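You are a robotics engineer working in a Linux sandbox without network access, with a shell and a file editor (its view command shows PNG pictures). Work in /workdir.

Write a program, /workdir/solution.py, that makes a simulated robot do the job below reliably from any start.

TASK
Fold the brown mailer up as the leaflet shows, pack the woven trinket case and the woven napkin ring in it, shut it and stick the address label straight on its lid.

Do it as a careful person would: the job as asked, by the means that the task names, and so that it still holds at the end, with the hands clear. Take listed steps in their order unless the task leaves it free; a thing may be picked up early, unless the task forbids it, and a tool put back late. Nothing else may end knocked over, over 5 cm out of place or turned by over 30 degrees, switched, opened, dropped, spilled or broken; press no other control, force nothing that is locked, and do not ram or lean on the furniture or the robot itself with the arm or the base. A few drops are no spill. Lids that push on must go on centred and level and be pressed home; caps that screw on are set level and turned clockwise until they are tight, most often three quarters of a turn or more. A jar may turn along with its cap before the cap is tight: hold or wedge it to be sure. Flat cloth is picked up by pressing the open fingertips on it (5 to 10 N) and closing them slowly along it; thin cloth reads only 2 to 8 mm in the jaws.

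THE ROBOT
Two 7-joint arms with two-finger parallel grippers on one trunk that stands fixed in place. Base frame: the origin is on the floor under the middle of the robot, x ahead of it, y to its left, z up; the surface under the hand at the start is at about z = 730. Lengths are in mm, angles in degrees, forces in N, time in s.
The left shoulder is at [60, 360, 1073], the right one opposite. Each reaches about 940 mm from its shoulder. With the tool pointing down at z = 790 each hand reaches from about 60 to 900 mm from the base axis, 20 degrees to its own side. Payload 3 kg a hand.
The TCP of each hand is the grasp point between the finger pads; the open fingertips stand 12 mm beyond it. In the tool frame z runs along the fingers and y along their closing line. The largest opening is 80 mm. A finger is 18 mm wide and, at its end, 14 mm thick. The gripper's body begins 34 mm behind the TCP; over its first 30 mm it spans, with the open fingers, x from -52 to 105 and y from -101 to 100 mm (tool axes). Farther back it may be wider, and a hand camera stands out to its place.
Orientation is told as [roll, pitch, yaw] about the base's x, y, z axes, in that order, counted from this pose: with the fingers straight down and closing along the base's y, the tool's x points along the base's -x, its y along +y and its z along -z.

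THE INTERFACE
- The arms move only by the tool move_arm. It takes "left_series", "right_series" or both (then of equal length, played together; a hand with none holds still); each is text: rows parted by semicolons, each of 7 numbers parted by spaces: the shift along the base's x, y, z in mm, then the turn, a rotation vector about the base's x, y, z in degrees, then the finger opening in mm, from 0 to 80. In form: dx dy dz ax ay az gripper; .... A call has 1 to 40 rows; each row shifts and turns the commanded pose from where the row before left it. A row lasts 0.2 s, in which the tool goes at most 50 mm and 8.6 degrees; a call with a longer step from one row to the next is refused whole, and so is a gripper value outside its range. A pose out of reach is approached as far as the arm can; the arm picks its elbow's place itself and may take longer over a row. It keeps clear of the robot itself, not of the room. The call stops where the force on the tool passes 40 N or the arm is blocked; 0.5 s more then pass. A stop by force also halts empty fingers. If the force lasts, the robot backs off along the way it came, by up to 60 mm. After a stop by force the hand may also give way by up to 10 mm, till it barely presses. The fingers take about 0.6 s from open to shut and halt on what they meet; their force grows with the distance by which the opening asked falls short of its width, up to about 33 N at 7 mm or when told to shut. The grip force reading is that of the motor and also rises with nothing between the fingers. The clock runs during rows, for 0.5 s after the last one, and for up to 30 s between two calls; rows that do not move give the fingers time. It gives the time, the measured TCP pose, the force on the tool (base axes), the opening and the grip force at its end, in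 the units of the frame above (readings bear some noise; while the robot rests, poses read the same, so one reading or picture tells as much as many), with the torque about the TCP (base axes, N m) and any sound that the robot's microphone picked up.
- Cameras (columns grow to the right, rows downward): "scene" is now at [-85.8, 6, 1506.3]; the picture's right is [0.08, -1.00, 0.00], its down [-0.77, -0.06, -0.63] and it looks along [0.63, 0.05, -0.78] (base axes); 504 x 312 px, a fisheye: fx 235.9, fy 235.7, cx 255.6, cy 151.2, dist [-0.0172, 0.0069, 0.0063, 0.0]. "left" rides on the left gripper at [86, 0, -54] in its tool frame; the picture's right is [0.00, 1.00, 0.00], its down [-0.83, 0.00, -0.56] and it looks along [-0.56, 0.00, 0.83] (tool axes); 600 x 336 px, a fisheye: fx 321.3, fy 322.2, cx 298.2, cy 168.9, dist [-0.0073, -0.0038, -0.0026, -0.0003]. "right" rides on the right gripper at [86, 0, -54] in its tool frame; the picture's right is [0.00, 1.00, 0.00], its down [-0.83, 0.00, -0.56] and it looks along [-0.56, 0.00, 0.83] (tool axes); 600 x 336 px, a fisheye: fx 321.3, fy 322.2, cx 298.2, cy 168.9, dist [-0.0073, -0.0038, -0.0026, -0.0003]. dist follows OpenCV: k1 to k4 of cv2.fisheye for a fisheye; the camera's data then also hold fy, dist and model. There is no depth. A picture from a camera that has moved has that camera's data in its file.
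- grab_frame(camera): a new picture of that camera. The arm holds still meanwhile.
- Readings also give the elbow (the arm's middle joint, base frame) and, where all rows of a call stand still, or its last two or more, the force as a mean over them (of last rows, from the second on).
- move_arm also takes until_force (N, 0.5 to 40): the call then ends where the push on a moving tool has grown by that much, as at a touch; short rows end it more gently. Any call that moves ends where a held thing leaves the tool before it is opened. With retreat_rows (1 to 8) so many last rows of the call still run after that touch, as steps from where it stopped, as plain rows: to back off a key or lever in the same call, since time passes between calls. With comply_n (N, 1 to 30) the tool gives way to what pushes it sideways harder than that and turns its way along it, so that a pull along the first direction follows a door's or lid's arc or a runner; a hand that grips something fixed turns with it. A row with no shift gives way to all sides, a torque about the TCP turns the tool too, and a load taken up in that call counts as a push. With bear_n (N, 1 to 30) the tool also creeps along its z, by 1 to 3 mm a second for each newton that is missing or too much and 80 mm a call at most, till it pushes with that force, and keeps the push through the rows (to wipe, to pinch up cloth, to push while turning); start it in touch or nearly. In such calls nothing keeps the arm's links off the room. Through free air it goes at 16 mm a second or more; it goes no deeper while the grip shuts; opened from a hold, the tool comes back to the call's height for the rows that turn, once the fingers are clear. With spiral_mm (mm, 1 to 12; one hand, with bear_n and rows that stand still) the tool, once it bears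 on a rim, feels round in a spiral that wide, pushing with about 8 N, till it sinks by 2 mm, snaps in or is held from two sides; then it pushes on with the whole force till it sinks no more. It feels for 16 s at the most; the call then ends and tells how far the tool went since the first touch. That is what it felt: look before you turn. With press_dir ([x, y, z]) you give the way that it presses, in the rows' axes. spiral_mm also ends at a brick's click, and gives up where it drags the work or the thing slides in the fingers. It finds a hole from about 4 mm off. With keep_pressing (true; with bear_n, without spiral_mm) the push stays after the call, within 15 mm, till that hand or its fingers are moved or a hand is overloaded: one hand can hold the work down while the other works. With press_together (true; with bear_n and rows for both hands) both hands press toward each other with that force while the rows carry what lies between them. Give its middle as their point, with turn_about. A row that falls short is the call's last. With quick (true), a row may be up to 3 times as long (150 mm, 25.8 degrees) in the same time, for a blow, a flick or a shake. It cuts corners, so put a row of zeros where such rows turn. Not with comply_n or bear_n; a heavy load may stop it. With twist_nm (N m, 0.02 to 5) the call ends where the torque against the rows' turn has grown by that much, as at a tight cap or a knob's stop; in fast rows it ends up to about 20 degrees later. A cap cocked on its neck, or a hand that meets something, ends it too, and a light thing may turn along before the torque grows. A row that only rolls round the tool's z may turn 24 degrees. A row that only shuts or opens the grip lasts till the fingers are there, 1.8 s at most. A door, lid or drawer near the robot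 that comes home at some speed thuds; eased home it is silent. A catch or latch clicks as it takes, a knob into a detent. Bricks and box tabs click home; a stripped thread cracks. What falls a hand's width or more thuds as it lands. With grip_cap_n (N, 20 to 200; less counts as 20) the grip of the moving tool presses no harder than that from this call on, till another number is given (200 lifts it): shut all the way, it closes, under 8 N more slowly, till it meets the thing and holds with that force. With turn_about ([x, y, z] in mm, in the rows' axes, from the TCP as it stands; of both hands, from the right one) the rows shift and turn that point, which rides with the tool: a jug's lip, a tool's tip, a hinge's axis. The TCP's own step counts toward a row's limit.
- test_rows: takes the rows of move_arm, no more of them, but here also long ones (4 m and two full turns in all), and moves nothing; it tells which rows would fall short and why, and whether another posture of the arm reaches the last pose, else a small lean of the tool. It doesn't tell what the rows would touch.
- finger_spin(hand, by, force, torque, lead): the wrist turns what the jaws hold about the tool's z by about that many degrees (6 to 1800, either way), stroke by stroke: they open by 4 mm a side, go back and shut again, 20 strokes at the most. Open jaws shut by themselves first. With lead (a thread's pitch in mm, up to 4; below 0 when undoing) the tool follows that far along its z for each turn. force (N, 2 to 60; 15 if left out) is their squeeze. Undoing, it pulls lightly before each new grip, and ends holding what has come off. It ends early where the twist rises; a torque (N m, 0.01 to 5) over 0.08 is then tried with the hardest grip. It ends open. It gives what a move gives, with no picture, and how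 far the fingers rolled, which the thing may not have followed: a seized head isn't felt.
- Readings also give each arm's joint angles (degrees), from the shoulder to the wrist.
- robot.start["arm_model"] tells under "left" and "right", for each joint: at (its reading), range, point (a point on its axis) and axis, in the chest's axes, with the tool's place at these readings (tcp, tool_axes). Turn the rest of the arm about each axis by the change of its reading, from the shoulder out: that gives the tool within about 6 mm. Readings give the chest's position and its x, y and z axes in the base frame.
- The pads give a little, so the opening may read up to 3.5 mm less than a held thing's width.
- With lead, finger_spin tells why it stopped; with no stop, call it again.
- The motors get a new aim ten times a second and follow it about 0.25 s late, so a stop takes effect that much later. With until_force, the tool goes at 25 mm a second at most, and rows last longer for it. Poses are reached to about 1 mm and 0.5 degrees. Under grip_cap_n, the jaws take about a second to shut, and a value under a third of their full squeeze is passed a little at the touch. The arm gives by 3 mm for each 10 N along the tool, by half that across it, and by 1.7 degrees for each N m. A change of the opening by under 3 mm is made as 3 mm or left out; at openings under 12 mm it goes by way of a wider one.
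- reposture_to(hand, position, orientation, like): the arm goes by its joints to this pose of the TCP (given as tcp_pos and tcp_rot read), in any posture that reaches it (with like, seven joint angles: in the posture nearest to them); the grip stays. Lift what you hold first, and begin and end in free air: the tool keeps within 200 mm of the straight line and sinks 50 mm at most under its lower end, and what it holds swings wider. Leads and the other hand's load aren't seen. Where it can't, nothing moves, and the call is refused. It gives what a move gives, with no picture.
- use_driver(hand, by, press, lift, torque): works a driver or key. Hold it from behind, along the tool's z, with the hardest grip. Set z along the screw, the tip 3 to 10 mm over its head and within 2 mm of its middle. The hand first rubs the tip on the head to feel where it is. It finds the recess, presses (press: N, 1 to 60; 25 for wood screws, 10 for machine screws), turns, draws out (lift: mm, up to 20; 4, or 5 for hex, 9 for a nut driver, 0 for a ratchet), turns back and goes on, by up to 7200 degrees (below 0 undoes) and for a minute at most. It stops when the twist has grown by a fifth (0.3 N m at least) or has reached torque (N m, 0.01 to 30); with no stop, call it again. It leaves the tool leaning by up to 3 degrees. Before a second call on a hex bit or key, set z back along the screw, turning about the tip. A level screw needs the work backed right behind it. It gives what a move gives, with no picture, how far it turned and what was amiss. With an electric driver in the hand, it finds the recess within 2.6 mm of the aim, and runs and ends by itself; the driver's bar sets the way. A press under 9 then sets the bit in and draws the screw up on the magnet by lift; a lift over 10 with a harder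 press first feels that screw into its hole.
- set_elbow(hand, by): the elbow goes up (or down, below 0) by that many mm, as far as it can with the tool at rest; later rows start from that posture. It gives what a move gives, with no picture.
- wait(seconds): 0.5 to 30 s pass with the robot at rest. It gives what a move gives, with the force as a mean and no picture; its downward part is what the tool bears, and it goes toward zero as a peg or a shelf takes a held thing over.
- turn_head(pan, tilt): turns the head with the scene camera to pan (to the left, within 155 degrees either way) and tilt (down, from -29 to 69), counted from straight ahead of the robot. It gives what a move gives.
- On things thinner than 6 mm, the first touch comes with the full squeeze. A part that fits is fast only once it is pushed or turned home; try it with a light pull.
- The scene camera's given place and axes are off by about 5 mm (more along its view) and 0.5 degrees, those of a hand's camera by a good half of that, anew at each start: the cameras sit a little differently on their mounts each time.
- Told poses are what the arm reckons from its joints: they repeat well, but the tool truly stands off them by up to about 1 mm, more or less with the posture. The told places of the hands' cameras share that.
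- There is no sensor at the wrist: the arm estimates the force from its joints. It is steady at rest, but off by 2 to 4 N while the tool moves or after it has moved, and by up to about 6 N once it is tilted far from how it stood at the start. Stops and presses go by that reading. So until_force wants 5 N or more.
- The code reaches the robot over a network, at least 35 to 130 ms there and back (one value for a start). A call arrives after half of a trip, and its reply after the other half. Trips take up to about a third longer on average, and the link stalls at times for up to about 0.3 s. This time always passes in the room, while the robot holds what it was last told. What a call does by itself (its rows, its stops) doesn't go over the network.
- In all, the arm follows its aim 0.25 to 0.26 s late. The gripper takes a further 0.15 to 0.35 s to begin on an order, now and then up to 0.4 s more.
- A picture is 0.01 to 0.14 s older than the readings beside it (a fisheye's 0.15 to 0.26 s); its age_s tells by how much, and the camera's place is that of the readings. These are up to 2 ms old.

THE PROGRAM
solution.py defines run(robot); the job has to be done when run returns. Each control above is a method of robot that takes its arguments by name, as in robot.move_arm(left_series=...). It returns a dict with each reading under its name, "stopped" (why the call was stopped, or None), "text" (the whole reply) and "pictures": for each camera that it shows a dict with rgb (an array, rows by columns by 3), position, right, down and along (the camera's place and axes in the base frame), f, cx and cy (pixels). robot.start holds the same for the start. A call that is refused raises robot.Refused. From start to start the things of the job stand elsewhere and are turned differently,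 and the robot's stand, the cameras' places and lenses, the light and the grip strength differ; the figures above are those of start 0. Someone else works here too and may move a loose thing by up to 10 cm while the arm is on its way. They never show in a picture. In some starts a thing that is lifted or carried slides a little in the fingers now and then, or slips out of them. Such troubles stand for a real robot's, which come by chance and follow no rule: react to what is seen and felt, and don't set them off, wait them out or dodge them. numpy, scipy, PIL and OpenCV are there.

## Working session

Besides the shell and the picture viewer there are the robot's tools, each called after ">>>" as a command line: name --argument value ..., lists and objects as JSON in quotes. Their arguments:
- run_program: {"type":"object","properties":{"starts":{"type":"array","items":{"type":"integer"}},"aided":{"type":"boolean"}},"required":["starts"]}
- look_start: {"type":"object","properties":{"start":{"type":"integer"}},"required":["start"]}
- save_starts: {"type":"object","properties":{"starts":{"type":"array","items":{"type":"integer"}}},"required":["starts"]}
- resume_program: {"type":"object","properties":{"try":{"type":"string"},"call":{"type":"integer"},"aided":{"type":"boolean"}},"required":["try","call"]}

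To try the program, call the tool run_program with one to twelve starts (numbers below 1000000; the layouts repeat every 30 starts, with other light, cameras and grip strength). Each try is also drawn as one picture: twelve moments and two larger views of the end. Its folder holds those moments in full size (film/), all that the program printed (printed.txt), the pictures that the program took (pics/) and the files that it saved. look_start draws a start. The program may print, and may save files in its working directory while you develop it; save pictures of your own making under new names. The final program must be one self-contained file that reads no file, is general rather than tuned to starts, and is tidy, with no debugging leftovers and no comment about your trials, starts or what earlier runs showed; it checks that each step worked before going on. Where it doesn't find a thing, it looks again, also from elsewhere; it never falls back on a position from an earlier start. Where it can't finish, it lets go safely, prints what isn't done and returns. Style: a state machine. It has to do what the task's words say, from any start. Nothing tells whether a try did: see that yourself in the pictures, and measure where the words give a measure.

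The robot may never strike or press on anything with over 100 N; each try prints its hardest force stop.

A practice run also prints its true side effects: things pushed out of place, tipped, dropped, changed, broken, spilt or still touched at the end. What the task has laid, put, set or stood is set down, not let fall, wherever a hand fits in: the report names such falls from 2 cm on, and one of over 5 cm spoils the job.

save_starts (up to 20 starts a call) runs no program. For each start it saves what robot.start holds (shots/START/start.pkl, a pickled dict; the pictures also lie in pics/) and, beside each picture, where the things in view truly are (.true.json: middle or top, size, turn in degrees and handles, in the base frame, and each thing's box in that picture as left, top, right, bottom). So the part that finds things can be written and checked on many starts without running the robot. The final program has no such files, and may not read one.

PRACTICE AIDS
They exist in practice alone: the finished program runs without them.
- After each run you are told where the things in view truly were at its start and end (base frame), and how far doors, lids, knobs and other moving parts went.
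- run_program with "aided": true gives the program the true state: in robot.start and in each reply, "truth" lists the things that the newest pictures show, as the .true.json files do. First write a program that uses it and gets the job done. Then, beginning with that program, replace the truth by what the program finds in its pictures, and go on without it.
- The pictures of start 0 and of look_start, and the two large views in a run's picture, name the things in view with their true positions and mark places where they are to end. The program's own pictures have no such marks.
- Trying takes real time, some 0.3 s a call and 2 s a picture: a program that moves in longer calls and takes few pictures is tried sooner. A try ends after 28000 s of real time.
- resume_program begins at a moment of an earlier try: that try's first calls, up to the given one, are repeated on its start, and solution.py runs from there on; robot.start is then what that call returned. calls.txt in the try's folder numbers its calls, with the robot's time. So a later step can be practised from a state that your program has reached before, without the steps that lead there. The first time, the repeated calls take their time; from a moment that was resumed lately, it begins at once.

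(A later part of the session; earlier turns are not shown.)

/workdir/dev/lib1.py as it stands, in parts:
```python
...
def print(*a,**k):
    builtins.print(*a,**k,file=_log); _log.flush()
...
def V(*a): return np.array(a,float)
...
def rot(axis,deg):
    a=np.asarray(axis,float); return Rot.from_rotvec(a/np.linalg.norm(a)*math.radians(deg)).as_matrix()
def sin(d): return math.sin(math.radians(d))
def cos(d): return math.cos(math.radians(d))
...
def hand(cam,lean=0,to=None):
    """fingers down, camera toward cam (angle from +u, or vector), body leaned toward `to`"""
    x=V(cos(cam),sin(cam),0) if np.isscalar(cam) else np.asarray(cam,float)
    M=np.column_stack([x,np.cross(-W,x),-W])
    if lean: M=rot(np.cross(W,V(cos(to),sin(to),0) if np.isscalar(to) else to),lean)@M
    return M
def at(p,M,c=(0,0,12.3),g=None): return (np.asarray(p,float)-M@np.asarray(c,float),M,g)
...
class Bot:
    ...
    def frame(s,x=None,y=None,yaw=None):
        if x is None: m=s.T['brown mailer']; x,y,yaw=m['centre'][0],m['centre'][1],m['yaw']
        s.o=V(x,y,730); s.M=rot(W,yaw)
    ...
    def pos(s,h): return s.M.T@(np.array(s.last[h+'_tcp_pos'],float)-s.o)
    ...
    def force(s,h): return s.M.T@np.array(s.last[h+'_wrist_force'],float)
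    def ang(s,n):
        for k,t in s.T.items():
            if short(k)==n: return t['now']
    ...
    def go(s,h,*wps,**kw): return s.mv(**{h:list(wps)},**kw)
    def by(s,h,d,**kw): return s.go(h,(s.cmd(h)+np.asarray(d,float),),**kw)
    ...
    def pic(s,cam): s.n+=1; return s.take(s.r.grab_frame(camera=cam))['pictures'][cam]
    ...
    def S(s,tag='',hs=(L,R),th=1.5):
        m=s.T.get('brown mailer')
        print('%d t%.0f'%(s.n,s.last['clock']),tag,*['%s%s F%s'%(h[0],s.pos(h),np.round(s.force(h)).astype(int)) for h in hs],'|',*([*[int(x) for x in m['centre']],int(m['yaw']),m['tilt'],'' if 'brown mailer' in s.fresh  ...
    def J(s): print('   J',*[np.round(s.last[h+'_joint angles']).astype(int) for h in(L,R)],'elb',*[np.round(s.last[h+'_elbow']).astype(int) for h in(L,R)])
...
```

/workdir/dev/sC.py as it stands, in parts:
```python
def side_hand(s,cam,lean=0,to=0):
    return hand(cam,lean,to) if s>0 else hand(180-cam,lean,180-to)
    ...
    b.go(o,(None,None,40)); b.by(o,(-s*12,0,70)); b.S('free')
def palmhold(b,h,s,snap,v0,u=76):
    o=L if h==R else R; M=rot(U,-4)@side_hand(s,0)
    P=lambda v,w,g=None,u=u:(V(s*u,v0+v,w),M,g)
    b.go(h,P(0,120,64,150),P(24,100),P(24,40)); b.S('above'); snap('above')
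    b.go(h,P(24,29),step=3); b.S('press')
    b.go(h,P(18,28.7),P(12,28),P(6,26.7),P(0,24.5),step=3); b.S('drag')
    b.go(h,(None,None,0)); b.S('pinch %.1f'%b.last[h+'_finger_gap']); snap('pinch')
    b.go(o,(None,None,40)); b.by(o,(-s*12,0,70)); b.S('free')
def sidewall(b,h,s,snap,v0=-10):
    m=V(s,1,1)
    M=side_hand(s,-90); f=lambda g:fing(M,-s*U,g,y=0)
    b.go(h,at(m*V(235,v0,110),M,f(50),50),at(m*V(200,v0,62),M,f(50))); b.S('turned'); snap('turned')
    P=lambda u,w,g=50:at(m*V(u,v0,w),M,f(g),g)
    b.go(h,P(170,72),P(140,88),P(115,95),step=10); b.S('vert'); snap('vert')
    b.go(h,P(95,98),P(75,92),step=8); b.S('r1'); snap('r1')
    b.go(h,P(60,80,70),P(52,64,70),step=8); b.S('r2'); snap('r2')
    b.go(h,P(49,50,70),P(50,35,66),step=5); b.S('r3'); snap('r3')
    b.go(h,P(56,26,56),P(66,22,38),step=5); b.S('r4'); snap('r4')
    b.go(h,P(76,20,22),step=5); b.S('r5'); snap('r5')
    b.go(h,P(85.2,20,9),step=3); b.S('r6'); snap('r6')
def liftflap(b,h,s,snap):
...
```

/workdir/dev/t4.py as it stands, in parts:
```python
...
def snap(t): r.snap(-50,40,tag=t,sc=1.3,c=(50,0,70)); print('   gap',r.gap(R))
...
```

```bash
cd /workdir; ./dev/L 220 1
```

```text
16:46:31
== 034_start0
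3 t47 be100 l[-69.  -52.   40.5] F[-2 -2 12] r[75.7  5.1 42.8] F[ 1 -2  2] | 492 -39 731 -90 0  back=74 front=90 RbackEar=116
4 t50 turn l[-69.  -51.9  40.5] F[ 0 -1 11] r[166.2  19.2  44.6] F[0 0 2] | 492 -39 731 -90 0  front=90 RbackEar=58
5 t52 q0 l[-68.8 -51.5  40.6] F[-1  0 10] r[106.9  16.6  39.5] F[2 0 2] | 493 -39 731 -89 0  back=70 front=89 RbackEar=90
6 t53 q l[-68.8 -51.5  40.6] F[-2 -1 12] r[90.2 20.1 39.2] F[ 2 -1  0] | 493 -39 731 -89 0  back=69 front=89 RbackEar=116
7 t54 q l[-68.8 -51.5  40.6] F[-1  0 11] r[81.1 26.9 39.7] F[ 4 -1  1] | 493 -39 731 -89 0  back=65 front=89 RbackEar=131
8 t55 q l[-68.8 -51.5  40.6] F[-1  0  9] r[76.8 33.  38.8] F[ 4 -2  2] | 493 -39 731 -89 0  back=61 front=89 RbackEar=141
9 t56 q l[-68.8 -51.5  40.5] F[-1 -2 13] r[74.6 37.7 39.5] F[ 1 -3  0] | 493 -39 732 -89 0  back=59 front=89 RbackEar=146
10 t62 held l[-68.9 -51.4  40.5] F[-2  0 10] r[74.8 37.8 39.6] F[ 2 -3  0] | 493 -39 731 -89 0  back=59 front=89 RbackEar=146
11 t64 out l[-68.8 -51.6  40.4] F[-1  1  9] r[151.3  16.6  39.5] F[1 0 1] | 493 -39 732 -90 0  front=89 RbackEar=86
   J [  9  31  25 138 -24  10 -36] [ 26  26   2 141  53   2 -35] elb [ 278  289 1306] [ 251 -263 1320]
13 t71 fe132 l[-69.  -52.   40.1] F[-2 -1 10] r[ 72.  -74.5  38.4] F[1 1 2] | 492 -39 732 -90 0  back=63 front=89 RbackEar=86 RfrontEar=155
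15 t78 out l[-68.8 -52.1  40.1] F[0 1 8] r[139.  -71.3  42.4] F[-1  0  2] | 492 -40 732 -90 0  front=89 RbackEar=86 RfrontEar=89
19 t83 pinch 2.5 l[-68.6 -52.1  40. ] F[-1  1  7] r[ 70.8 -51.6  39.3] F[ 0 -2  8] | 491 -40 731 -90 0  front=90 RbackEar=86 RfrontEar=89
21 t86 free l[-81.2 -53.2 107.4] F[ 1  3 -1] r[ 70.2 -51.8  39.3] F[ 1 -2 10] | 491 -39 731 -90 0  back=64 front=89 RbackEar=86 RfrontEar=89
   J [ -5  20  40 142 -15  17 -43] [ 20  24  14 146  23   6 -80] elb [ 233  322 1347] [ 242 -273 1330]
24 t87  l[-204.7  -20.5  140. ] F[ 1  0 -2] r[ 69.6 -51.8  39.5] F[-1 -1  7] | 491 -39 732 -90 0  back=64 front=89 RbackEar=86 RfrontEar=89
26 t93 be100 l[-76.1   4.5  41.5] F[-3  1 -1] r[ 70.1 -51.6  39.5] F[-1 -1  7] | 492 -40 732 -90 0  back=74 front=89 LbackEar=114 RbackEar=86 RfrontEar=89
27 t96 turn l[-167.1   18.6   42.9] F[ 1  2 -1] r[ 69.9 -51.7  39.5] F[-3 -1  6] | 491 -39 732 -90 0  front=89 LbackEar=56 RbackEar=86 RfrontEar=89
28 t98 q0 l[-106.6   16.    37.1] F[-2  1  1] r[ 70.3 -51.3  39.3] F[-2 -1  6] | 493 -40 732 -91 0  front=89 LbackEar=89 RbackEar=86 RfrontEar=89
29 t100 q l[-90.3  20.1  37.5] F[-2  3 -2] r[ 70.4 -51.4  39.3] F[ 0 -2  7] | 492 -40 732 -90 0  back=67 front=89 LbackEar=116 RbackEar=86 RfrontEar=89
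30 t101 q l[-82.   26.1  37.7] F[-2  0 -2] r[ 70.4 -51.4  39.3] F[-1 -1  7] | 492 -40 732 -91 0  back=63 front=89 LbackEar=130 RbackEar=86 RfrontEar=89
31 t102 q l[-76.7  32.5  37.8] F[-2  0 -1] r[ 70.3 -51.4  39.3] F[ 0 -2  7] | 493 -40 732 -91 0  back=59 front=89 LbackEar=140 RbackEar=86 RfrontEar=89
32 t102 q l[-74.8  36.8  37.8] F[-1 -1 -1] r[ 70.3 -51.4  39.3] F[ 0 -2  7] | 493 -40 732 -91 0  back=58 front=89 LbackEar=146 RbackEar=86 RfrontEar=89
33 t108 held l[-74.8  37.1  38.1] F[-1  0  0] r[ 70.3 -51.5  39.3] F[ 0 -1  5] | 492 -40 732 -90 0  back=58 front=89 LbackEar=147 RbackEar=86 RfrontEar=89
34 t110 out l[-151.2   16.3   37.7] F[ 1  2 -2] r[ 70.2 -51.7  39.3] F[-1 -3  8] | 492 -39 732 -90 0  front=89 LbackEar=86 RbackEar=86 RfrontEar=89
   J [ 30  29   3 138  24   1  -2] [ 20  24  14 146  23   6 -80] elb [ 253  246 1311] [ 242 -273 1330]
36 t118 fe132 l[-72.2 -75.5  36.8] F[-3  3 -2] r[ 70.9 -51.4  39.3] F[ 1 -2  6] | 492 -40 732 -90 0  back=64 front=89 LbackEar=86 LfrontEar=154 RbackEar=86 RfrontEar=89
38 t125 out l[-139.   -72.2   40.6] F[ 1  1 -2] r[ 70.1 -51.8  39. ] F[ 0 -3  9] | 491 -39 732 -90 0  front=89 LbackEar=86 LfrontEar=88 RbackEar=86 RfrontEar=89
   J [-12  31  37 151  -8  -3 -62] [ 20  24  14 146  23   6 -80] elb [ 284  358 1310] [ 243 -273 1330]
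39 t127 above l[-76.  -27.7  39.2] F[1 0 0] r[ 70. -52.  39.] F[0 0 6] | 491 -39 732 -90 0  back=64 front=90 LbackEar=86 LfrontEar=88 RbackEar=86 RfrontEar=89
40 t128 press l[-76.5 -27.2  29.1] F[-2  2  3] r[ 69.9 -52.   39. ] F[ 0 -1  6] | 491 -39 731 -90 0  back=63 front=89 LbackEar=86 LfrontEar=88 RbackEar=86 RfrontEar=89
41 t131 drag l[-75.8 -51.4  26. ] F[-1  2  5] r[ 69.9 -51.9  38.9] F[0 0 4] | 491 -39 731 -90 0  back=88 front=89 LbackEar=86 LfrontEar=88 RbackEar=86 RfrontEar=89
42 t133 pinch 2.9 l[-75.8 -51.6  25.8] F[-1  2  4] r[ 70.1 -51.1  39. ] F[0 2 5] | 491 -39 731 -90 0  back=88 front=91 LbackEar=86 LfrontEar=88 RbackEar=86 RfrontEar=89
44 t135 free l[-75.4 -51.5  25.9] F[0 3 4] r[ 82.3 -51.6 106.7] F[-1 -1  0] | 491 -40 732 -90 0  back=87 front=92 LbackEar=86 LfrontEar=88 RbackEar=86 RfrontEar=89
   J [ 15  32  21 132 -27  22 -32] [ 18  10  14 150  22  16 -78] elb [ 278  272 1300] [ 183 -298 1369]
47 t139 lift l[-79.6 -51.5  28.2] F[ 0 -1  4] r[243.5 -14.3  20. ] F[-1 -2  1] | 490 -38 745 -90 9  back=87 front=92 LbackEar=86 LfrontEar=88 Louter=9 RfrontEar=89
48 t140 under l[-79.6 -51.6  28.2] F[0 0 4] r[216.5 -14.1  20.2] F[ 2 -2  0] | 490 -38 745 -90 9  back=87 front=92 LbackEar=86 LfrontEar=88 Louter=9 RbackEar=86 RfrontEar=89
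49 t142 down l[-75.8 -51.2  25.9] F[-1  2  4] r[216.9 -14.2  20.3] F[ 2 -3  1] | 491 -39 732 -90 0  back=87 front=92 LbackEar=86 LfrontEar=88 RbackEar=85 RfrontEar=89 Rinner=4.7 Router=9 Rtop=5.3
50 t146 up l[-76.1 -51.1  25.9] F[-2  0  4] r[113.5 -13.9 104.3] F[ 2 -2  1] | 492 -38 732 -89 0  back=86 front=92 LbackEar=86 LfrontEar=88 RbackEar=88 RfrontEar=89 Rinner=5.9 Router=82 Rtop=6.8
52 t151 turned l[-77.9 -51.4  25.9] F[-4  0  4] r[227.6  -8.2  76.6] F[10 -1  8] | 492 -37 731 -89 0  back=86 front=92 LbackEar=85 LfrontEar=88 RfrontEar=89 Router=35
53 t153 vert l[-76.4 -51.4  25.7] F[-1  1  4] r[140.6  -9.8 107.5] F[ 3 -1  1] | 492 -38 732 -89 0  back=85 front=93 LbackEar=84 LfrontEar=88 RbackEar=87 RfrontEar=89 Rinner=17 Router=74 Rtop=13
54 t155 r1 l[-76.4 -51.4  25.7] F[-2  1  3] r[100.5  -9.4 104.6] F[ 5 -1  1] | 492 -38 732 -89 0  front=93 LbackEar=84 LfrontEar=88 RbackEar=90 RfrontEar=90 Rinner=26 Router=90 Rtop=22
55 t157 r2 l[-76.1 -51.4  25.7] F[-1  1  4] r[87.1 -9.5 77.4] F[ 1 -1  3] | 492 -38 732 -89 0  back=85 front=93 LbackEar=83 LfrontEar=88 RbackEar=90 RfrontEar=90 Rinner=28 Router=90 Rtop=59
56 t159 r3 l[-75.8 -51.8  25.7] F[-2  1  3] r[82.9 -9.5 47.8] F[1 0 4] | 492 -38 731 -89 0  back=83 front=92 LbackEar=81 LfrontEar=88 RbackEar=90 RfrontEar=90 Rinner=59 Router=90 Rtop=68
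57 t160 r4 l[-75.4 -51.7  25.7] F[-1  2  4] r[85.  -9.7 35.5] F[-1 -1  4] | 492 -39 732 -90 0  back=82 front=92 LbackEar=80 LfrontEar=88 RbackEar=89 RfrontEar=89 Rinner=80 Router=88 Rtop=73
58 t161 r5 l[-75.3 -51.9  25.7] F[-1  3  3] r[86.9 -9.9 32.1] F[-2 -1  2] | 492 -40 732 -90 0  back=82 front=92 LbackEar=79 LfrontEar=88 RbackEar=89 RfrontEar=89 Rinner=94 Router=89 Rtop=72
59 t162 r6 l[-75.8 -51.5  25.8] F[-1  2  5] r[89.8 -8.9 32.3] F[ 0 -1  1] | 492 -39 732 -90 0  back=82 front=92 LbackEar=79 LfrontEar=88 RbackEar=90 RfrontEar=90 Rinner=111 Router=90 Rtop=69
60 t164 press 16 9.4 l[-75.9 -51.5  25.7] F[-1  2  4] r[89.7 -8.8 29.6] F[1 0 6] | 491 -39 731 -90 0  back=82 front=92 LbackEar=78 LfrontEar=88 RbackEar=90 RfrontEar=90 Rinner=111 Router=90 Rtop=68
61 t165 press 13 9.7 l[-75.9 -51.5  25.7] F[-2  2  5] r[89.7 -8.6 28.4] F[ 2 -3 10] | 491 -39 731 -90 0  back=82 front=92 LbackEar=77 LfrontEar=88 RbackEar=90 RfrontEar=90 Rinner=111 Router=90 Rtop=68
62 t167 press 10 9.7 l[-75.9 -51.5  25.7] F[0 4 3] r[89.6 -8.4 28.2] F[ 3 -4 18] | 492 -39 731 -90 0  back=82 front=92 LbackEar=77 LfrontEar=88 RbackEar=90 RfrontEar=90 Rinner=111 Router=90 Rtop=69
63 t168 press 10 9.0 l[-75.9 -51.5  25.7] F[-1  4  4] r[89.8 -8.3 28.2] F[ 4 -3 14] | 492 -39 731 -90 0  back=82 front=92 LbackEar=77 LfrontEar=88 RbackEar=90 RfrontEar=90 Rinner=111 Router=90 Rtop=69
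65 t169 open l[-75.7 -51.8  25.7] F[0 3 4] r[90.2 -9.5 30.6] F[ 0 -1  1] | 491 -39 731 -90 0  back=82 front=92 LbackEar=76 LfrontEar=88 RbackEar=89 RfrontEar=89 Rinner=102 Router=89 Rtop=64
66 t170 up l[-75.9 -51.9  25.6] F[-1  2  5] r[ 90.8  -9.  101. ] F[ 0 -1  0] | 490 -39 732 -90 0  back=80 front=93 LbackEar=76 LfrontEar=88 RbackEar=86 RfrontEar=89 Rinner=65 Router=52 Rtop=38
```

```bash
cd /workdir/dev; grep -n "" ../runs/034_start0/calls.txt | sed -n '44,52p'; python3 - <<'E'
s=open('sC.py').read()
a=s.index('def palmhold'); z=s.index('def sidewall')
new='''def palmhold(b,h,s,snap,v0,u=83):
    o=L if h==R else R; M=rot(U,-4)@side_hand(s,0,4,0)
    P=lambda v,w,g=None,u=u:(V(s*u,v0+v,w),M,g)
    b.go(h,P(0,120,46,150),P(16,100),P(16,40)); b.S('above'); snap('above')
    b.go(h,P(16,29),P(8,28.5),P(0,27.5),step=3); b.S('drag')
    b.go(h,P(0,37,41),P(13,37),P(13,28),step=4); b.S('press')
    b.go(h,P(7,26.7),P(0,24.5),step=3); b.S('drag')
    b.go(h,(None,None,0)); b.S('pinch %.1f'%b.last[h+'_finger_gap']); snap('pinch')
    b.go(o,(None,None,40)); b.by(o,(-s*12,0,70)); b.S('free')
'''
s=s[:a]+new+s[z:]
s=s.replace("b.go(h,at(m*V(235,v0,110),M,f(50),50),at(m*V(200,v0,62),M,f(50)))","b.go(h,at(m*V(235,v0,110),M,f(50),50),at(m*V(230,v0,50),M,f(50)),at(m*V(205,v0,50),M,f(50)))")
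s=s.replace("b.go(h,P(170,72),P(140,88)","b.go(h,P(180,55),P(160,70),P(138,86)")
open('sC.py','w').write(s)
E
cat > e30.py <<'E'
def main(b):
    b.frame(491.5,-39,-90); no=lambda t:0
    b.g[R]=0; v0=-52.5; b.by(R,(0,0,-2))
    palmhold(b,L,-1,no,v0); b.J(); b.pic('left')
    liftflap(b,R,1,no)
    sidewall(b,R,1,no)
    M=side_hand(1,-90)
    for w,g in((16,10),(13,10),(10,10),(10,0)):
        b.go(R,at((89.9,-10,w),M,g=g),(None,),(None,),step=2); b.S('press %d %.1f'%(w,b.last['right_finger_gap']))
    b.pic('right')
    b.go(R,at((89.9,-10,18),M,g=30),(None,),(None,)); b.S('open')
    b.by(R,(0,0,70)); b.S('up'); b.pic('right'); b.pic('left')
E
cat lib1.py sB.py sC.py e30.py > ../solution.py
```

```text
44:44 99.7 s move_arm
45:45 100.7 s move_arm
46:46 101.7 s move_arm
47:47 102.4 s move_arm
48:48 108.0 s wait
49:49 109.8 s move_arm
50:50 112.9 s move_arm
51:51 117.5 s move_arm
52:52 123.0 s wait
```

>>> resume_program --try "034_start0" --call 49 --aided true

```text
start 0: the program ran to its end; ended at 160 s after 32 calls; force stops 0; side effects: order box front is still touched; order box left front ear is still touched; order box left back ear is still touched; picture: runs/035_start0/film.png
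truly, at the start (base frame, mm): brown mailer middle [410.0, -30.0, 731.0], turned -84.0 degrees; woven trinket case middle [421.0, 275.0, 741.0], turned -167.0 degrees; brown mailer inside top [414.0, -30.0, 733.0], turned -84.0 degrees; woven napkin ring middle [534.0, 216.0, 740.0], turned 26.0 degrees; address label middle [689.0, -242.0, 805.0], turned -92.0 degrees; label feeder middle [732.0, -243.0, 767.0], turned -92.0 degrees; brown mailer right lid wing middle [578.0, -116.0, 731.0], turned to 0.0 degrees (shut 90.0, open 0.0); brown mailer right back ear middle [499.0, -134.0, 731.0], turned to 0.0 degrees (shut 90.0, open 0.0); brown mailer right inner wall middle [429.0, -214.0, 731.0], turned to -0.0 degrees (shut 90.0, open 0.0); brown mailer right wall top middle [425.0, -183.0, 731.0], turned to -0.0 degrees (shut 90.0, open 0.0); brown mailer right outer wall middle [422.0, -152.0, 731.0], turned to -0.0 degrees (shut 90.0, open 0.0); brown mailer lid middle [567.0, -14.0, 731.0], turned to -0.0 degrees (shut 90.0, open 0.0); brown mailer tuck flap middle [642.0, -6.0, 731.0], turned to -0.0 degrees (shut 90.0, open 0.0); brown mailer back wall middle [489.0, -22.0, 731.0], turned to -0.0 degrees (shut 90.0, open 0.0); brown mailer right front ear middle [343.0, -150.0, 731.0], turned to -0.0 degrees (shut 90.0, open 0.0); brown mailer left lid wing middle [557.0, 88.0, 731.0], turned to 0.0 degrees (shut 90.0, open 0.0)
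truly, at the end (base frame, mm): brown mailer middle [491.0, -39.0, 732.0], turned -90.0 degrees; woven trinket case middle [421.0, 275.0, 741.0], turned -167.0 degrees; brown mailer inside top [495.0, -39.0, 734.0], turned -90.0 degrees; brown mailer left front ear middle [439.0, 74.0, 759.0], turned to -1.3 degrees (shut 90.0, open 0.0); brown mailer right inner wall middle [491.0, -142.0, 795.0], turned to 64.1 degrees (shut 90.0, open 0.0); brown mailer right wall top middle [491.0, -167.0, 781.0], turned to 40.2 degrees (shut 90.0, open 0.0); brown mailer left outer wall middle [491.0, 83.0, 732.0], turned to 0.7 degrees (shut 90.0, open 0.0); brown mailer right front ear middle [463.0, -129.0, 759.0], turned to 88.9 degrees (shut 90.0, open 0.0); brown mailer right lid wing middle [553.0, -141.0, 839.0], turned to -0.2 degrees (shut 90.0, open 0.0); brown mailer right outer wall middle [491.0, -150.0, 755.0], turned to 51.3 degrees (shut 90.0, open 0.0); brown mailer right back ear middle [523.0, -130.0, 762.0], turned to 85.6 degrees (shut 90.0, open 0.0); brown mailer left back ear middle [522.0, 53.0, 761.0], turned to 86.2 degrees (shut 90.0, open 0.0); brown mailer front wall middle [440.0, -39.0, 760.0], turned to 92.0 degrees (shut 90.0, open 0.0); brown mailer left wall top middle [490.0, 115.0, 732.0], turned to 1.2 degrees (shut 90.0, open 0.0); brown mailer left inner wall middle [490.0, 146.0, 733.0], turned to -0.0 degrees (shut 90.0, open 0.0); brown mailer lid middle [553.0, -38.0, 838.0], turned to 0.1 degrees (shut 90.0, open 0.0)
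truly, parts that move: brown mailer right lid wing turns from 90 (shut) to 0 (open) degrees: 0 at the start, -0.8 to 0.6 on the way, -0.2 at the end; brown mailer right back ear turns from 90 (shut) to 0 (open) degrees: 0 at the start, 0 to 146.5 on the way, 85.6 at the end; brown mailer right inner wall turns from 90 (shut) to 0 (open) degrees: -0 at the start, -0 to 110.4 on the way, 64.1 at the end; brown mailer right wall top turns from 90 (shut) to 0 (open) degrees: -0 at the start, -0 to 75.9 on the way, 40.2 at the end; brown mailer right outer wall turns from 90 (shut) to 0 (open) degrees: -0 at the start, -0 to 90.4 on the way, 51.3 at the end; brown mailer lid turns from 90 (shut) to 0 (open) degrees: -0 at the start, -0 to 0.6 on the way, 0.1 at the end; brown mailer tuck flap turns from 90 (shut) to 0 (open) degrees: -0 at the start, -0 to -0 on the way, -0 at the end; brown mailer back wall turns from 90 (shut) to 0 (open) degrees: -0 at the start, -0 to 88.7 on the way, 84.6 at the end
```

```bash
cd /workdir; ./dev/L 220 1
```

```text
16:56:50
== 035_start0
2 t114 above l[-83.1 -35.8  40.5] F[0 2 0] r[ 69.9 -51.4  39.1] F[ 1 -2 12] | 492 -39 732 -90 0  back=62 front=90 LbackEar=86 RbackEar=86 RfrontEar=89
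3 t117 drag l[-83.4 -51.9  29.4] F[-1  4  2] r[ 69.8 -51.4  39. ] F[ 1 -2 11] | 492 -39 731 -90 0  back=78 front=90 LbackEar=87 RbackEar=86 RfrontEar=89
4 t119 press l[-83.8 -38.7  29.2] F[-2  1  4] r[ 69.6 -51.5  39. ] F[-1 -1 10] | 492 -39 731 -90 0  back=77 front=90 LbackEar=86 RbackEar=86 RfrontEar=89
5 t121 drag l[-83.6 -51.3  26.5] F[-3  4  4] r[ 69.6 -51.4  38.9] F[-1 -3 14] | 492 -39 731 -90 0  back=89 front=90 LbackEar=88 RbackEar=86 RfrontEar=89
6 t122 pinch 2.9 l[-83.5 -51.5  26.8] F[-3  4  4] r[ 69.7 -50.3  39.2] F[-1  2  8] | 491 -39 731 -90 0  back=88 front=91 LbackEar=88 RbackEar=86 RfrontEar=89
8 t125 free l[-82.6 -51.8  26.8] F[-1  2  3] r[ 82.  -51.6 104.6] F[-2 -2  0] | 491 -39 732 -90 0  back=87 front=92 LbackEar=88 LfrontEar=-1.8 RbackEar=86 RfrontEar=89
   J [ 23  30  14 136  -7  16 -48] [ 18  11  14 150  22  16 -79] elb [ 260  255 1308] [ 185 -298 1368]
11 t128 lift l[-87.1 -52.   29.3] F[1 2 6] r[243.7 -15.1  17. ] F[-1 -2  2] | 489 -37 741 -91 5  back=87 front=92 LbackEar=81 LfrontEar=-1.6 Louter=3.0 Ltop=1.8
12 t129 under l[-87.4 -51.5  28.8] F[-2  1  5] r[217.9 -15.   17.2] F[ 6 -1  0] | 490 -37 739 -91 4  back=87 front=92 LbackEar=81 LfrontEar=-1.6 Louter=3.0 Ltop=1.8 RfrontEar=89
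13 t131 down l[-84.5 -52.1  26.7] F[-5 -1  6] r[216.9 -14.7  17.4] F[4 0 1] | 490 -38 731 -90 0  back=86 front=93 LbackEar=85 LfrontEar=-1.9 RfrontEar=89 Rinner=4.2 Router=7.4 Rtop=4.7
14 t135 up l[-83.7 -51.4  26.6] F[-3  1  5] r[114.7 -13.8 102.5] F[ 5 -1  5] | 491 -38 731 -89 0  front=92 LbackEar=88 RbackEar=87 RfrontEar=89 Rinner=10 Router=72 Rtop=24
16 t140 turned l[-83.2 -51.6  26.7] F[0 2 4] r[230.1  -9.9  60.7] F[ 3 -2  2] | 491 -38 732 -90 0  back=86 front=92 LbackEar=88 Rinner=8 Router=28 Rtop=19
17 t143 vert l[-83.3 -51.6  26.7] F[-2  3  3] r[140.2 -10.4 105.1] F[ 3 -1 -1] | 491 -38 732 -90 0  front=92 LbackEar=88 RbackEar=87 RfrontEar=89 Rinner=8 Router=72 Rtop=28
18 t145 r1 l[-83.4 -51.6  26.7] F[-2  2  4] r[ 99.6 -10.6 101.6] F[3 0 1] | 491 -38 732 -90 0  front=92 LbackEar=88 RbackEar=90 RfrontEar=90 Rinner=12 Router=90 Rtop=38
19 t147 r2 l[-83.5 -51.6  26.7] F[-2  2  5] r[ 86.5 -10.5  75. ] F[2 0 5] | 491 -38 732 -90 0  front=92 LbackEar=88 RbackEar=90 RfrontEar=90 Rinner=24 Router=90 Rtop=66
20 t148 r3 l[-83.1 -52.   26.7] F[1 0 4] r[ 82.2 -10.4  46. ] F[0 0 4] | 491 -39 732 -90 0  front=92 LbackEar=88 RbackEar=90 RfrontEar=90 Rinner=59 Router=90 Rtop=70
21 t150 r4 l[-82.7 -51.8  26.6] F[1 0 3] r[ 84.9 -10.6  32.2] F[-1 -1  2] | 491 -39 732 -90 0  front=92 LbackEar=87 RbackEar=89 RfrontEar=89 Rinner=78 Router=88 Rtop=76
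22 t151 r5 l[-82.3 -51.6  26.8] F[1 1 4] r[ 86.4 -10.6  29.9] F[-2 -2  1] | 491 -40 732 -90 0  back=85 front=92 LbackEar=87 RbackEar=89 RfrontEar=89 Rinner=91 Router=89 Rtop=75
23 t152 r6 l[-82.8 -51.5  26.6] F[0 1 4] r[ 89.9 -10.7  29.7] F[ 2 -1  1] | 491 -39 732 -90 0  front=92 LbackEar=86 RbackEar=90 RfrontEar=90 Rinner=110 Router=90 Rtop=69
24 t154 press 16 9.7 l[-83.  -51.4  26.4] F[1 2 3] r[89.4 -9.9 28.4] F[ 2 -4  8] | 492 -39 731 -90 0  front=92 LbackEar=86 RbackEar=90 RfrontEar=90 Rinner=110 Router=90 Rtop=69
25 t155 press 13 9.7 l[-83.  -51.4  26.4] F[1 2 3] r[89.4 -9.8 28.3] F[ 4 -6 13] | 492 -39 731 -90 0  front=92 LbackEar=86 RbackEar=90 RfrontEar=90 Rinner=110 Router=90 Rtop=69
26 t157 press 10 9.7 l[-83.1 -51.4  26.4] F[1 2 3] r[89.3 -9.6 28.2] F[ 5 -9 21] | 492 -39 731 -90 0  front=92 LbackEar=86 RbackEar=90 RfrontEar=90 Rinner=109 Router=90 Rtop=70
27 t158 press 10 9.0 l[-83.1 -51.4  26.4] F[1 3 4] r[89.5 -9.5 28.1] F[ 5 -6 19] | 492 -39 731 -90 0  front=92 LbackEar=86 RbackEar=90 RfrontEar=90 Rinner=110 Router=90 Rtop=70
29 t159 open l[-83.2 -51.5  26.4] F[0 2 5] r[ 89.  -10.2  28.5] F[-1 -2  2] | 492 -39 731 -90 0  back=85 front=92 LbackEar=86 RbackEar=89 RfrontEar=89 Rinner=98 Router=89 Rtop=68
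30 t160 up l[-83.1 -52.   26.5] F[0 1 5] r[ 89.6 -10.2  98.2] F[ 1 -1  0] | 491 -39 732 -90 0  front=92 LbackEar=86 RbackEar=86 RfrontEar=89 Rinner=64 Router=51 Rtop=40
```

```bash
cd /workdir/dev; cat > e31.py <<'E'
def main(b):
    b.frame(491.3,-39,-90); no=lambda t:0
    b.g[L]=0; MR=side_hand(1,-90)
    def P(w,g,u=89.9,v=-10): return at((u,v,w),MR,g=g)
    def S(t):
        a=[b.ang(n) for n in('Router','Rtop','Rinner','back')]
        tab=93.3+57*cos(a[0])+6.8*cos(a[0]+a[1])+57.6*cos(sum(a[:3])); z=1.4+57*sin(a[0])+6.8*sin(a[0]+a[1])+57.6*sin(sum(a[:3]))
        print(b.n,t,'gap %.1f'%b.last['right_finger_gap'],b.pos(R),b.force(R),a,'tab %.1f %.1f'%(tab,z))
    b.go(R,*[P(19,30,85)]*4); S('open')
    b.go(R,P(16,30,85),P(13,30,85),P(11,30,85)); S('press')
    for g in(27,24,21,18,15,12):
        b.go(R,*[P(11,g,85+(27-g)*0.25)]*3); S('g%d'%g)
    b.go(R,*[P(11,0)]*4); S('shut')
    b.go(R,*[P(7,0)]*2); S('shut+')
    b.go(R,*[P(7,13)]*3); S('13')
    b.go(R,*[P(5,13)]*3); S('13+')
    b.go(R,*[P(7,17)]*3); S('17')
    b.go(R,*[P(7,25)]*3); S('25')
    b.go(R,*[P(19,25)]*3); S('up')
E
cat lib1.py sB.py sC.py e31.py > ../solution.py
```

```text
(no output)
```

>>> resume_program --try "035_start0" --call 71 --aided true

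```text
start 0: the program ran to its end; ended at 172 s after 15 calls; force stops 0; side effects: order box front is still touched; order box left front ear is still touched; order box right inner is still touched; order box left back ear is still touched; picture: runs/036_start0/film.png
truly, at the start (base frame, mm): brown mailer middle [410.0, -30.0, 731.0], turned -84.0 degrees; woven trinket case middle [421.0, 275.0, 741.0], turned -167.0 degrees; brown mailer inside top [414.0, -30.0, 733.0], turned -84.0 degrees; woven napkin ring middle [534.0, 216.0, 740.0], turned 26.0 degrees; address label middle [689.0, -242.0, 805.0], turned -92.0 degrees; label feeder middle [732.0, -243.0, 767.0], turned -92.0 degrees; brown mailer right lid wing middle [578.0, -116.0, 731.0], turned to 0.0 degrees (shut 90.0, open 0.0); brown mailer right back ear middle [499.0, -134.0, 731.0], turned to 0.0 degrees (shut 90.0, open 0.0); brown mailer right inner wall middle [429.0, -214.0, 731.0], turned to -0.0 degrees (shut 90.0, open 0.0); brown mailer right wall top middle [425.0, -183.0, 731.0], turned to -0.0 degrees (shut 90.0, open 0.0); brown mailer right outer wall middle [422.0, -152.0, 731.0], turned to -0.0 degrees (shut 90.0, open 0.0); brown mailer lid middle [567.0, -14.0, 731.0], turned to -0.0 degrees (shut 90.0, open 0.0); brown mailer tuck flap middle [642.0, -6.0, 731.0], turned to -0.0 degrees (shut 90.0, open 0.0); brown mailer back wall middle [489.0, -22.0, 731.0], turned to -0.0 degrees (shut 90.0, open 0.0); brown mailer right front ear middle [343.0, -150.0, 731.0], turned to -0.0 degrees (shut 90.0, open 0.0); brown mailer left lid wing middle [557.0, 88.0, 731.0], turned to 0.0 degrees (shut 90.0, open 0.0)
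truly, at the end (base frame, mm): brown mailer middle [491.0, -40.0, 732.0], turned -90.0 degrees; woven trinket case middle [421.0, 275.0, 741.0], turned -167.0 degrees; brown mailer inside top [495.0, -40.0, 733.0], turned -90.0 degrees; woven napkin ring middle [520.0, 206.0, 740.0], turned 21.0 degrees; brown mailer right outer wall middle [491.0, -134.0, 760.0], turned to 89.1 degrees (shut 90.0, open 0.0); brown mailer right inner wall middle [491.0, -122.0, 764.0], turned to 100.1 degrees (shut 90.0, open 0.0); brown mailer right front ear middle [462.0, -130.0, 758.0], turned to 89.4 degrees (shut 90.0, open 0.0); brown mailer left front ear middle [440.0, 73.0, 759.0], turned to -0.7 degrees (shut 90.0, open 0.0); brown mailer right wall top middle [491.0, -131.0, 790.0], turned to 68.2 degrees (shut 90.0, open 0.0); brown mailer right back ear middle [524.0, -130.0, 762.0], turned to 89.2 degrees (shut 90.0, open 0.0); brown mailer left outer wall middle [491.0, 82.0, 732.0], turned to 0.7 degrees (shut 90.0, open 0.0); brown mailer front wall middle [440.0, -40.0, 760.0], turned to 91.5 degrees (shut 90.0, open 0.0); brown mailer left back ear middle [525.0, 52.0, 762.0], turned to 84.2 degrees (shut 90.0, open 0.0); brown mailer left wall top middle [491.0, 114.0, 733.0], turned to 1.2 degrees (shut 90.0, open 0.0); brown mailer right lid wing middle [559.0, -143.0, 837.0], turned to -0.2 degrees (shut 90.0, open 0.0); brown mailer back wall middle [547.0, -40.0, 760.0], turned to 81.3 degrees (shut 90.0, open 0.0)
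truly, parts that move: brown mailer right lid wing turns from 90 (shut) to 0 (open) degrees: 0 at the start, -0.8 to 0 on the way, -0.2 at the end; brown mailer right back ear turns from 90 (shut) to 0 (open) degrees: 0 at the start, 0 to 90 on the way, 89.2 at the end; brown mailer right inner wall turns from 90 (shut) to 0 (open) degrees: -0 at the start, -0 to 106.7 on the way, 100.1 at the end; brown mailer right wall top turns from 90 (shut) to 0 (open) degrees: -0 at the start, -0 to 77 on the way, 68.2 at the end; brown mailer right outer wall turns from 90 (shut) to 0 (open) degrees: -0 at the start, -0 to 90.4 on the way, 89.1 at the end; brown mailer lid turns from 90 (shut) to 0 (open) degrees: -0 at the start, -0 to 0.1 on the way, 0.1 at the end; brown mailer tuck flap turns from 90 (shut) to 0 (open) degrees: -0 at the start, -0 to -0 on the way, -0 at the end; brown mailer back wall turns from 90 (shut) to 0 (open) degrees: -0 at the start, -0 to 88.7 on the way, 81.3 at the end
```

```bash
cd /workdir; ./dev/L 220 1
```

```text
17:01:42
== 036_start0
1 open gap 30.6 [85.  -9.5 31.2] [ 0.6 -1.1  0.7] [88.3, 73.2, 86.1, 84.6] tab 66.6 7.3
2 press gap 30.6 [84.6 -8.9 27.6] [-0.6 -3.8 13.5] [88.4, 76.8, 83.4, 84.7] tab 67.3 6.5
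3 g27 gap 27.7 [84.5 -8.8 27.6] [-0.8 -4.4 13.5] [88.4, 76.8, 84.7, 84.7] tab 68.5 6.0
4 g24 gap 24.1 [84.3 -8.7 27.6] [-0.7 -4.5 13.6] [88.6, 76.4, 86.9, 84.7] tab 70.2 5.4
5 g21 gap 22.3 [84.6 -8.7 27.6] [-2.  -4.8 14.1] [88.7, 76.0, 88.7, 84.7] tab 71.6 5.0
   !! ['stopped in row 3 (right hand): the held thing left the tool; the commanded pose is now the measured one'] [ 26.4  27.5   2.  138.2  -4.   14.   31.9]
6 g18 gap 17.3 [86.6 -8.5 27.7] [-0.3 -0.4  1.8] [89.1, 77.0, 93.1, 82.3] tab 76.8 3.4
7 g15 gap 17.3 [86.7 -8.6 27.5] [-0.6 -0.6 11.6] [89.1, 76.9, 93.4, 82.1] tab 77.0 3.4
8 g12 gap 15.8 [87.3 -8.4 27.3] [-3.   0.4 12.8] [89.2, 75.2, 96.3, 82.1] tab 78.2 3.4
9 shut gap 15.1 [87.7 -8.4 27.3] [-3.7  0.2 11.9] [89.2, 74.1, 98.2, 82.1] tab 79.1 3.4
10 shut+ gap 14.8 [87.8 -8.4 27.4] [-0.9 -3.  21.6] [89.3, 73.6, 99.0, 82.1] tab 79.4 3.4
11 13 gap 13.3 [89.4 -8.1 29. ] [-1.3 -1.4  0.8] [89.6, 68.8, 106.7, 81.2] tab 82.5 3.5
12 13+ gap 13.0 [89.  -7.7 28.1] [ 1.9 -4.6 24.5] [89.6, 71.2, 104.4, 81.3] tab 82.5 3.2
13 17 gap 16.9 [89.  -7.7 28.1] [ 2.  -4.7 20.5] [89.5, 71.2, 104.4, 81.3] tab 82.5 3.3
14 25 gap 25.2 [88.9 -7.6 28.6] [-1.7 -1.6  2.2] [89.0, 69.0, 98.6, 81.3] tab 74.6 4.9
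15 up gap 25.2 [90.1 -9.9 30.9] [-0.4  1.   0.3] [89.1, 68.2, 100.1, 81.3] tab 75.4 4.8
```

```bash
cd /workdir/dev; cat > e32.py <<'E'
def main(b):
    b.frame(491.3,-39,-90); no=lambda t:0
    b.g[L]=0; MR=side_hand(1,-90)
    def P(w,g,u=89.9,v=-10): return at((u,v,w),MR,g=g)
    def S(t):
        a=[b.ang(n) for n in('Router','Rtop','Rinner','back')]
        tab=93.3+57*cos(a[0])+6.8*cos(a[0]+a[1])+57.6*cos(sum(a[:3])); z=1.4+57*sin(a[0])+6.8*sin(a[0]+a[1])+57.6*sin(sum(a[:3]))
        print(b.n,t,'gap %.1f'%b.last['right_finger_gap'],b.pos(R),b.force(R),a,'tab %.1f %.1f'%(tab,z))
    b.go(R,*[P(19,0)]*6); S('shut')
    for w in(15,12,9,6,4): b.go(R,*[P(w,0)]*2); S('w%d'%w)
    for g in(9,10,11,12):
        b.go(R,*[P(20,16)]*4); b.go(R,*[P(20,g)]*6); S('g%d'%g)
        b.go(R,*[P(w,g) for w in(16,13,10,7,7)]); S('   pressed')
E
cat lib1.py sB.py sC.py e32.py > ../solution.py
```

```text
(no output)
```

>>> resume_program --try "035_start0" --call 71 --aided true

```text
start 0: the program ran to its end; ended at 178 s after 18 calls; force stops 0; side effects: order box front is still touched; order box left front ear is still touched; order box right inner is still touched; order box left back ear is still touched; order box right roll is still touched; picture: runs/037_start0/film.png
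truly, at the start (base frame, mm): brown mailer middle [410.0, -30.0, 731.0], turned -84.0 degrees; woven trinket case middle [421.0, 275.0, 741.0], turned -167.0 degrees; brown mailer inside top [414.0, -30.0, 733.0], turned -84.0 degrees; woven napkin ring middle [534.0, 216.0, 740.0], turned 26.0 degrees; address label middle [689.0, -242.0, 805.0], turned -92.0 degrees; label feeder middle [732.0, -243.0, 767.0], turned -92.0 degrees; brown mailer right lid wing middle [578.0, -116.0, 731.0], turned to 0.0 degrees (shut 90.0, open 0.0); brown mailer right back ear middle [499.0, -134.0, 731.0], turned to 0.0 degrees (shut 90.0, open 0.0); brown mailer right inner wall middle [429.0, -214.0, 731.0], turned to -0.0 degrees (shut 90.0, open 0.0); brown mailer right wall top middle [425.0, -183.0, 731.0], turned to -0.0 degrees (shut 90.0, open 0.0); brown mailer right outer wall middle [422.0, -152.0, 731.0], turned to -0.0 degrees (shut 90.0, open 0.0); brown mailer lid middle [567.0, -14.0, 731.0], turned to -0.0 degrees (shut 90.0, open 0.0); brown mailer tuck flap middle [642.0, -6.0, 731.0], turned to -0.0 degrees (shut 90.0, open 0.0); brown mailer back wall middle [489.0, -22.0, 731.0], turned to -0.0 degrees (shut 90.0, open 0.0); brown mailer right front ear middle [343.0, -150.0, 731.0], turned to -0.0 degrees (shut 90.0, open 0.0); brown mailer left lid wing middle [557.0, 88.0, 731.0], turned to 0.0 degrees (shut 90.0, open 0.0)
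truly, at the end (base frame, mm): brown mailer middle [491.0, -39.0, 731.0], turned -90.0 degrees; woven trinket case middle [421.0, 275.0, 741.0], turned -167.0 degrees; brown mailer inside top [495.0, -39.0, 733.0], turned -90.0 degrees; brown mailer right outer wall middle [491.0, -132.0, 760.0], turned to 89.8 degrees (shut 90.0, open 0.0); brown mailer right inner wall middle [491.0, -125.0, 763.0], turned to 106.9 degrees (shut 90.0, open 0.0); brown mailer right front ear middle [463.0, -129.0, 758.0], turned to 89.5 degrees (shut 90.0, open 0.0); brown mailer left front ear middle [439.0, 73.0, 759.0], turned to -1.5 degrees (shut 90.0, open 0.0); brown mailer right wall top middle [491.0, -129.0, 790.0], turned to 70.5 degrees (shut 90.0, open 0.0); brown mailer left outer wall middle [491.0, 83.0, 732.0], turned to 0.8 degrees (shut 90.0, open 0.0); brown mailer left back ear middle [523.0, 53.0, 760.0], turned to 84.4 degrees (shut 90.0, open 0.0); brown mailer front wall middle [440.0, -39.0, 760.0], turned to 91.5 degrees (shut 90.0, open 0.0); brown mailer left wall top middle [491.0, 115.0, 732.0], turned to 1.2 degrees (shut 90.0, open 0.0); brown mailer back wall middle [545.0, -39.0, 760.0], turned to 84.7 degrees (shut 90.0, open 0.0); brown mailer left inner wall middle [491.0, 146.0, 733.0], turned to -0.0 degrees (shut 90.0, open 0.0); brown mailer lid middle [552.0, -39.0, 838.0], turned to 0.1 degrees (shut 90.0, open 0.0); brown mailer left lid wing middle [552.0, 64.0, 838.0], turned to -0.0 degrees (shut 90.0, open 0.0)
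truly, parts that move: brown mailer right lid wing turns from 90 (shut) to 0 (open) degrees: 0 at the start, 0 to 0 on the way, 0 at the end; brown mailer right back ear turns from 90 (shut) to 0 (open) degrees: 0 at the start, 0 to 0 on the way, 0 at the end; brown mailer right inner wall turns from 90 (shut) to 0 (open) degrees: -0 at the start, -0 to 113.5 on the way, 106.9 at the end; brown mailer right wall top turns from 90 (shut) to 0 (open) degrees: -0 at the start, -0 to 75.2 on the way, 70.5 at the end; brown mailer right outer wall turns from 90 (shut) to 0 (open) degrees: -0 at the start, -0 to 90.1 on the way, 89.8 at the end; brown mailer lid turns from 90 (shut) to 0 (open) degrees: -0 at the start, -0 to 0.1 on the way, 0.1 at the end; brown mailer tuck flap turns from 90 (shut) to 0 (open) degrees: -0 at the start, -0 to -0 on the way, -0 at the end; brown mailer back wall turns from 90 (shut) to 0 (open) degrees: -0 at the start, -0 to 84.7 on the way, 84.7 at the end
```

```bash
cd /workdir; ./dev/L 220 1
```

```text
17:04:16
== 037_start0
1 shut gap 9.0 [90.4 -9.8 30.4] [ 0.3 -2.5 -0.4] [90.0, 68.3, 111.8, 84.5] tab 87.1 3.3
2 w15 gap 9.0 [90.  -9.6 29.1] [ 0.7 -3.5  7.3] [90.0, 68.4, 111.6, 84.5] tab 87.0 3.3
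3 w12 gap 9.0 [89.9 -9.5 29.1] [ 2.3 -5.5 14.4] [90.0, 68.4, 111.7, 84.5] tab 87.1 3.3
4 w9 gap 9.0 [89.9 -9.4 29. ] [ 3.5 -7.8 22.8] [90.0, 68.3, 111.7, 84.5] tab 87.0 3.3
5 w6 gap 9.0 [89.8 -9.3 29. ] [  5.2 -10.7  29.7] [90.0, 68.3, 111.7, 84.5] tab 87.0 3.3
6 w4 gap 9.0 [89.8 -9.2 29. ] [  5.9 -12.3  35. ] [90.0, 68.3, 111.7, 84.5] tab 87.0 3.3
8 g9 gap 9.4 [ 89.8 -10.   31.5] [-0.8 -0.8  0.3] [90.1, 66.3, 113.5, 84.5] tab 86.9 3.5
9    pressed gap 9.4 [89.9 -9.1 28.3] [ 5.6 -8.2 25.2] [90.0, 69.2, 110.6, 84.6] tab 86.7 3.2
11 g10 gap 9.7 [89.9 -9.6 31.8] [-2.3 -1.3 -0.1] [90.1, 67.5, 112.0, 84.6] tab 86.5 3.4
12    pressed gap 10.1 [89.7 -9.1 28. ] [ 4.2 -6.5 23.3] [89.9, 69.8, 109.3, 84.6] tab 86.0 3.2
14 g11 gap 11.2 [89.4 -9.8 32.1] [-1.1  0.  -0.4] [89.9, 67.2, 110.5, 84.6] tab 84.7 3.5
15    pressed gap 11.2 [89.8 -9.4 27.9] [ 4.7 -7.  22.7] [89.9, 70.2, 108.0, 84.6] tab 85.1 3.1
17 g12 gap 12.6 [ 90.1 -10.   31.5] [-0.3 -0.2  0.4] [89.9, 67.6, 110.1, 84.6] tab 84.7 3.5
18    pressed gap 12.6 [89.7 -9.3 27.8] [ 4.  -8.2 25.3] [89.8, 70.5, 106.9, 84.7] tab 84.3 3.2
```

```bash
cd /workdir/dev; cat > e33.py <<'E'
def main(b):
    b.frame(491.3,-39,-90); no=lambda t:0
    b.g[L]=0; MR=side_hand(1,-90)
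    def P(w,g,u=89.9,v=-10): return at((u,v,w),MR,g=g)
    b.go(R,*[P(19,0,v=-25)]*2,*[P(19,0,v=-25)]*6) if 0 else b.go(R,*[P(19,0)]*6)
    b.go(L,(None,None,40)); b.by(L,(-10,0,70)); b.S('free')
    M=hand(180,25,180)
    b.go(L,at((-45,-55,75),hand(190,20,190),g=80)); b.pic('left'); b.S('look')
    b.go(L,at((-30,-55,75),hand(200,38,200),g=80)); b.pic('left'); b.S('look'); b.J()
    b.go(R,*[P(19,22)]*4); b.pic('left'); b.S('look')
    b.go(R,*[P(19,40)]*4); b.pic('left'); b.S('look')
E
cat lib1.py sB.py sC.py e33.py > ../solution.py
```

```text
(no output)
```

>>> resume_program --try "035_start0" --call 71 --aided true

```text
start 0: the program ran to its end; ended at 161 s after 11 calls; force stops 0; side effects: order box right inner is still touched; picture: runs/038_start0/film.png
truly, at the start (base frame, mm): brown mailer middle [410.0, -30.0, 731.0], turned -84.0 degrees; woven trinket case middle [421.0, 275.0, 741.0], turned -167.0 degrees; brown mailer inside top [414.0, -30.0, 733.0], turned -84.0 degrees; woven napkin ring middle [534.0, 216.0, 740.0], turned 26.0 degrees; address label middle [689.0, -242.0, 805.0], turned -92.0 degrees; label feeder middle [732.0, -243.0, 767.0], turned -92.0 degrees; brown mailer right lid wing middle [578.0, -116.0, 731.0], turned to 0.0 degrees (shut 90.0, open 0.0); brown mailer right back ear middle [499.0, -134.0, 731.0], turned to 0.0 degrees (shut 90.0, open 0.0); brown mailer right inner wall middle [429.0, -214.0, 731.0], turned to -0.0 degrees (shut 90.0, open 0.0); brown mailer right wall top middle [425.0, -183.0, 731.0], turned to -0.0 degrees (shut 90.0, open 0.0); brown mailer right outer wall middle [422.0, -152.0, 731.0], turned to -0.0 degrees (shut 90.0, open 0.0); brown mailer lid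 middle [567.0, -14.0, 731.0], turned to -0.0 degrees (shut 90.0, open 0.0); brown mailer tuck flap middle [642.0, -6.0, 731.0], turned to -0.0 degrees (shut 90.0, open 0.0); brown mailer back wall middle [489.0, -22.0, 731.0], turned to -0.0 degrees (shut 90.0, open 0.0); brown mailer right front ear middle [343.0, -150.0, 731.0], turned to -0.0 degrees (shut 90.0, open 0.0); brown mailer left lid wing middle [557.0, 88.0, 731.0], turned to 0.0 degrees (shut 90.0, open 0.0)
truly, at the end (base frame, mm): brown mailer middle [492.0, -47.0, 731.0], turned -90.0 degrees; woven trinket case middle [421.0, 275.0, 741.0], turned -167.0 degrees; brown mailer inside top [496.0, -47.0, 733.0], turned -90.0 degrees; woven napkin ring middle [520.0, 206.0, 740.0], turned 21.0 degrees; brown mailer right inner wall middle [493.0, -122.0, 768.0], turned to 94.3 degrees (shut 90.0, open 0.0); brown mailer right outer wall middle [493.0, -141.0, 760.0], turned to 88.5 degrees (shut 90.0, open 0.0); brown mailer right front ear middle [457.0, -137.0, 763.0], turned to 89.0 degrees (shut 90.0, open 0.0); brown mailer right wall top middle [493.0, -139.0, 790.0], turned to 57.5 degrees (shut 90.0, open 0.0); brown mailer right back ear middle [526.0, -137.0, 762.0], turned to 89.1 degrees (shut 90.0, open 0.0); brown mailer front wall middle [434.0, -47.0, 759.0], turned to 76.3 degrees (shut 90.0, open 0.0); brown mailer left front ear middle [433.0, 65.0, 758.0], turned to -1.2 degrees (shut 90.0, open 0.0); brown mailer back wall middle [548.0, -46.0, 760.0], turned to 80.7 degrees (shut 90.0, open 0.0); brown mailer left back ear middle [525.0, 45.0, 762.0], turned to 84.9 degrees (shut 90.0, open 0.0); brown mailer left outer wall middle [491.0, 75.0, 732.0], turned to 0.4 degrees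 (shut 90.0, open 0.0); brown mailer lid middle [561.0, -46.0, 837.0], turned to 0.1 degrees (shut 90.0, open 0.0); brown mailer left lid wing middle [560.0, 56.0, 837.0], turned to -0.0 degrees (shut 90.0, open 0.0)
truly, parts that move: brown mailer right lid wing turns from 90 (shut) to 0 (open) degrees: 0 at the start, -0.2 to 0 on the way, -0.2 at the end; brown mailer right back ear turns from 90 (shut) to 0 (open) degrees: 0 at the start, 0 to 89.6 on the way, 89.1 at the end; brown mailer right inner wall turns from 90 (shut) to 0 (open) degrees: -0 at the start, -0 to 111.9 on the way, 94.3 at the end; brown mailer right wall top turns from 90 (shut) to 0 (open) degrees: -0 at the start, -0 to 75.2 on the way, 57.5 at the end; brown mailer right outer wall turns from 90 (shut) to 0 (open) degrees: -0 at the start, -0 to 90.1 on the way, 88.5 at the end; brown mailer lid turns from 90 (shut) to 0 (open) degrees: -0 at the start, -0 to 0.1 on the way, 0.1 at the end; brown mailer tuck flap turns from 90 (shut) to 0 (open) degrees: -0 at the start, -0 to -0 on the way, -0 at the end; brown mailer back wall turns from 90 (shut) to 0 (open) degrees: -0 at the start, -0 to 84.6 on the way, 80.7 at the end
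```

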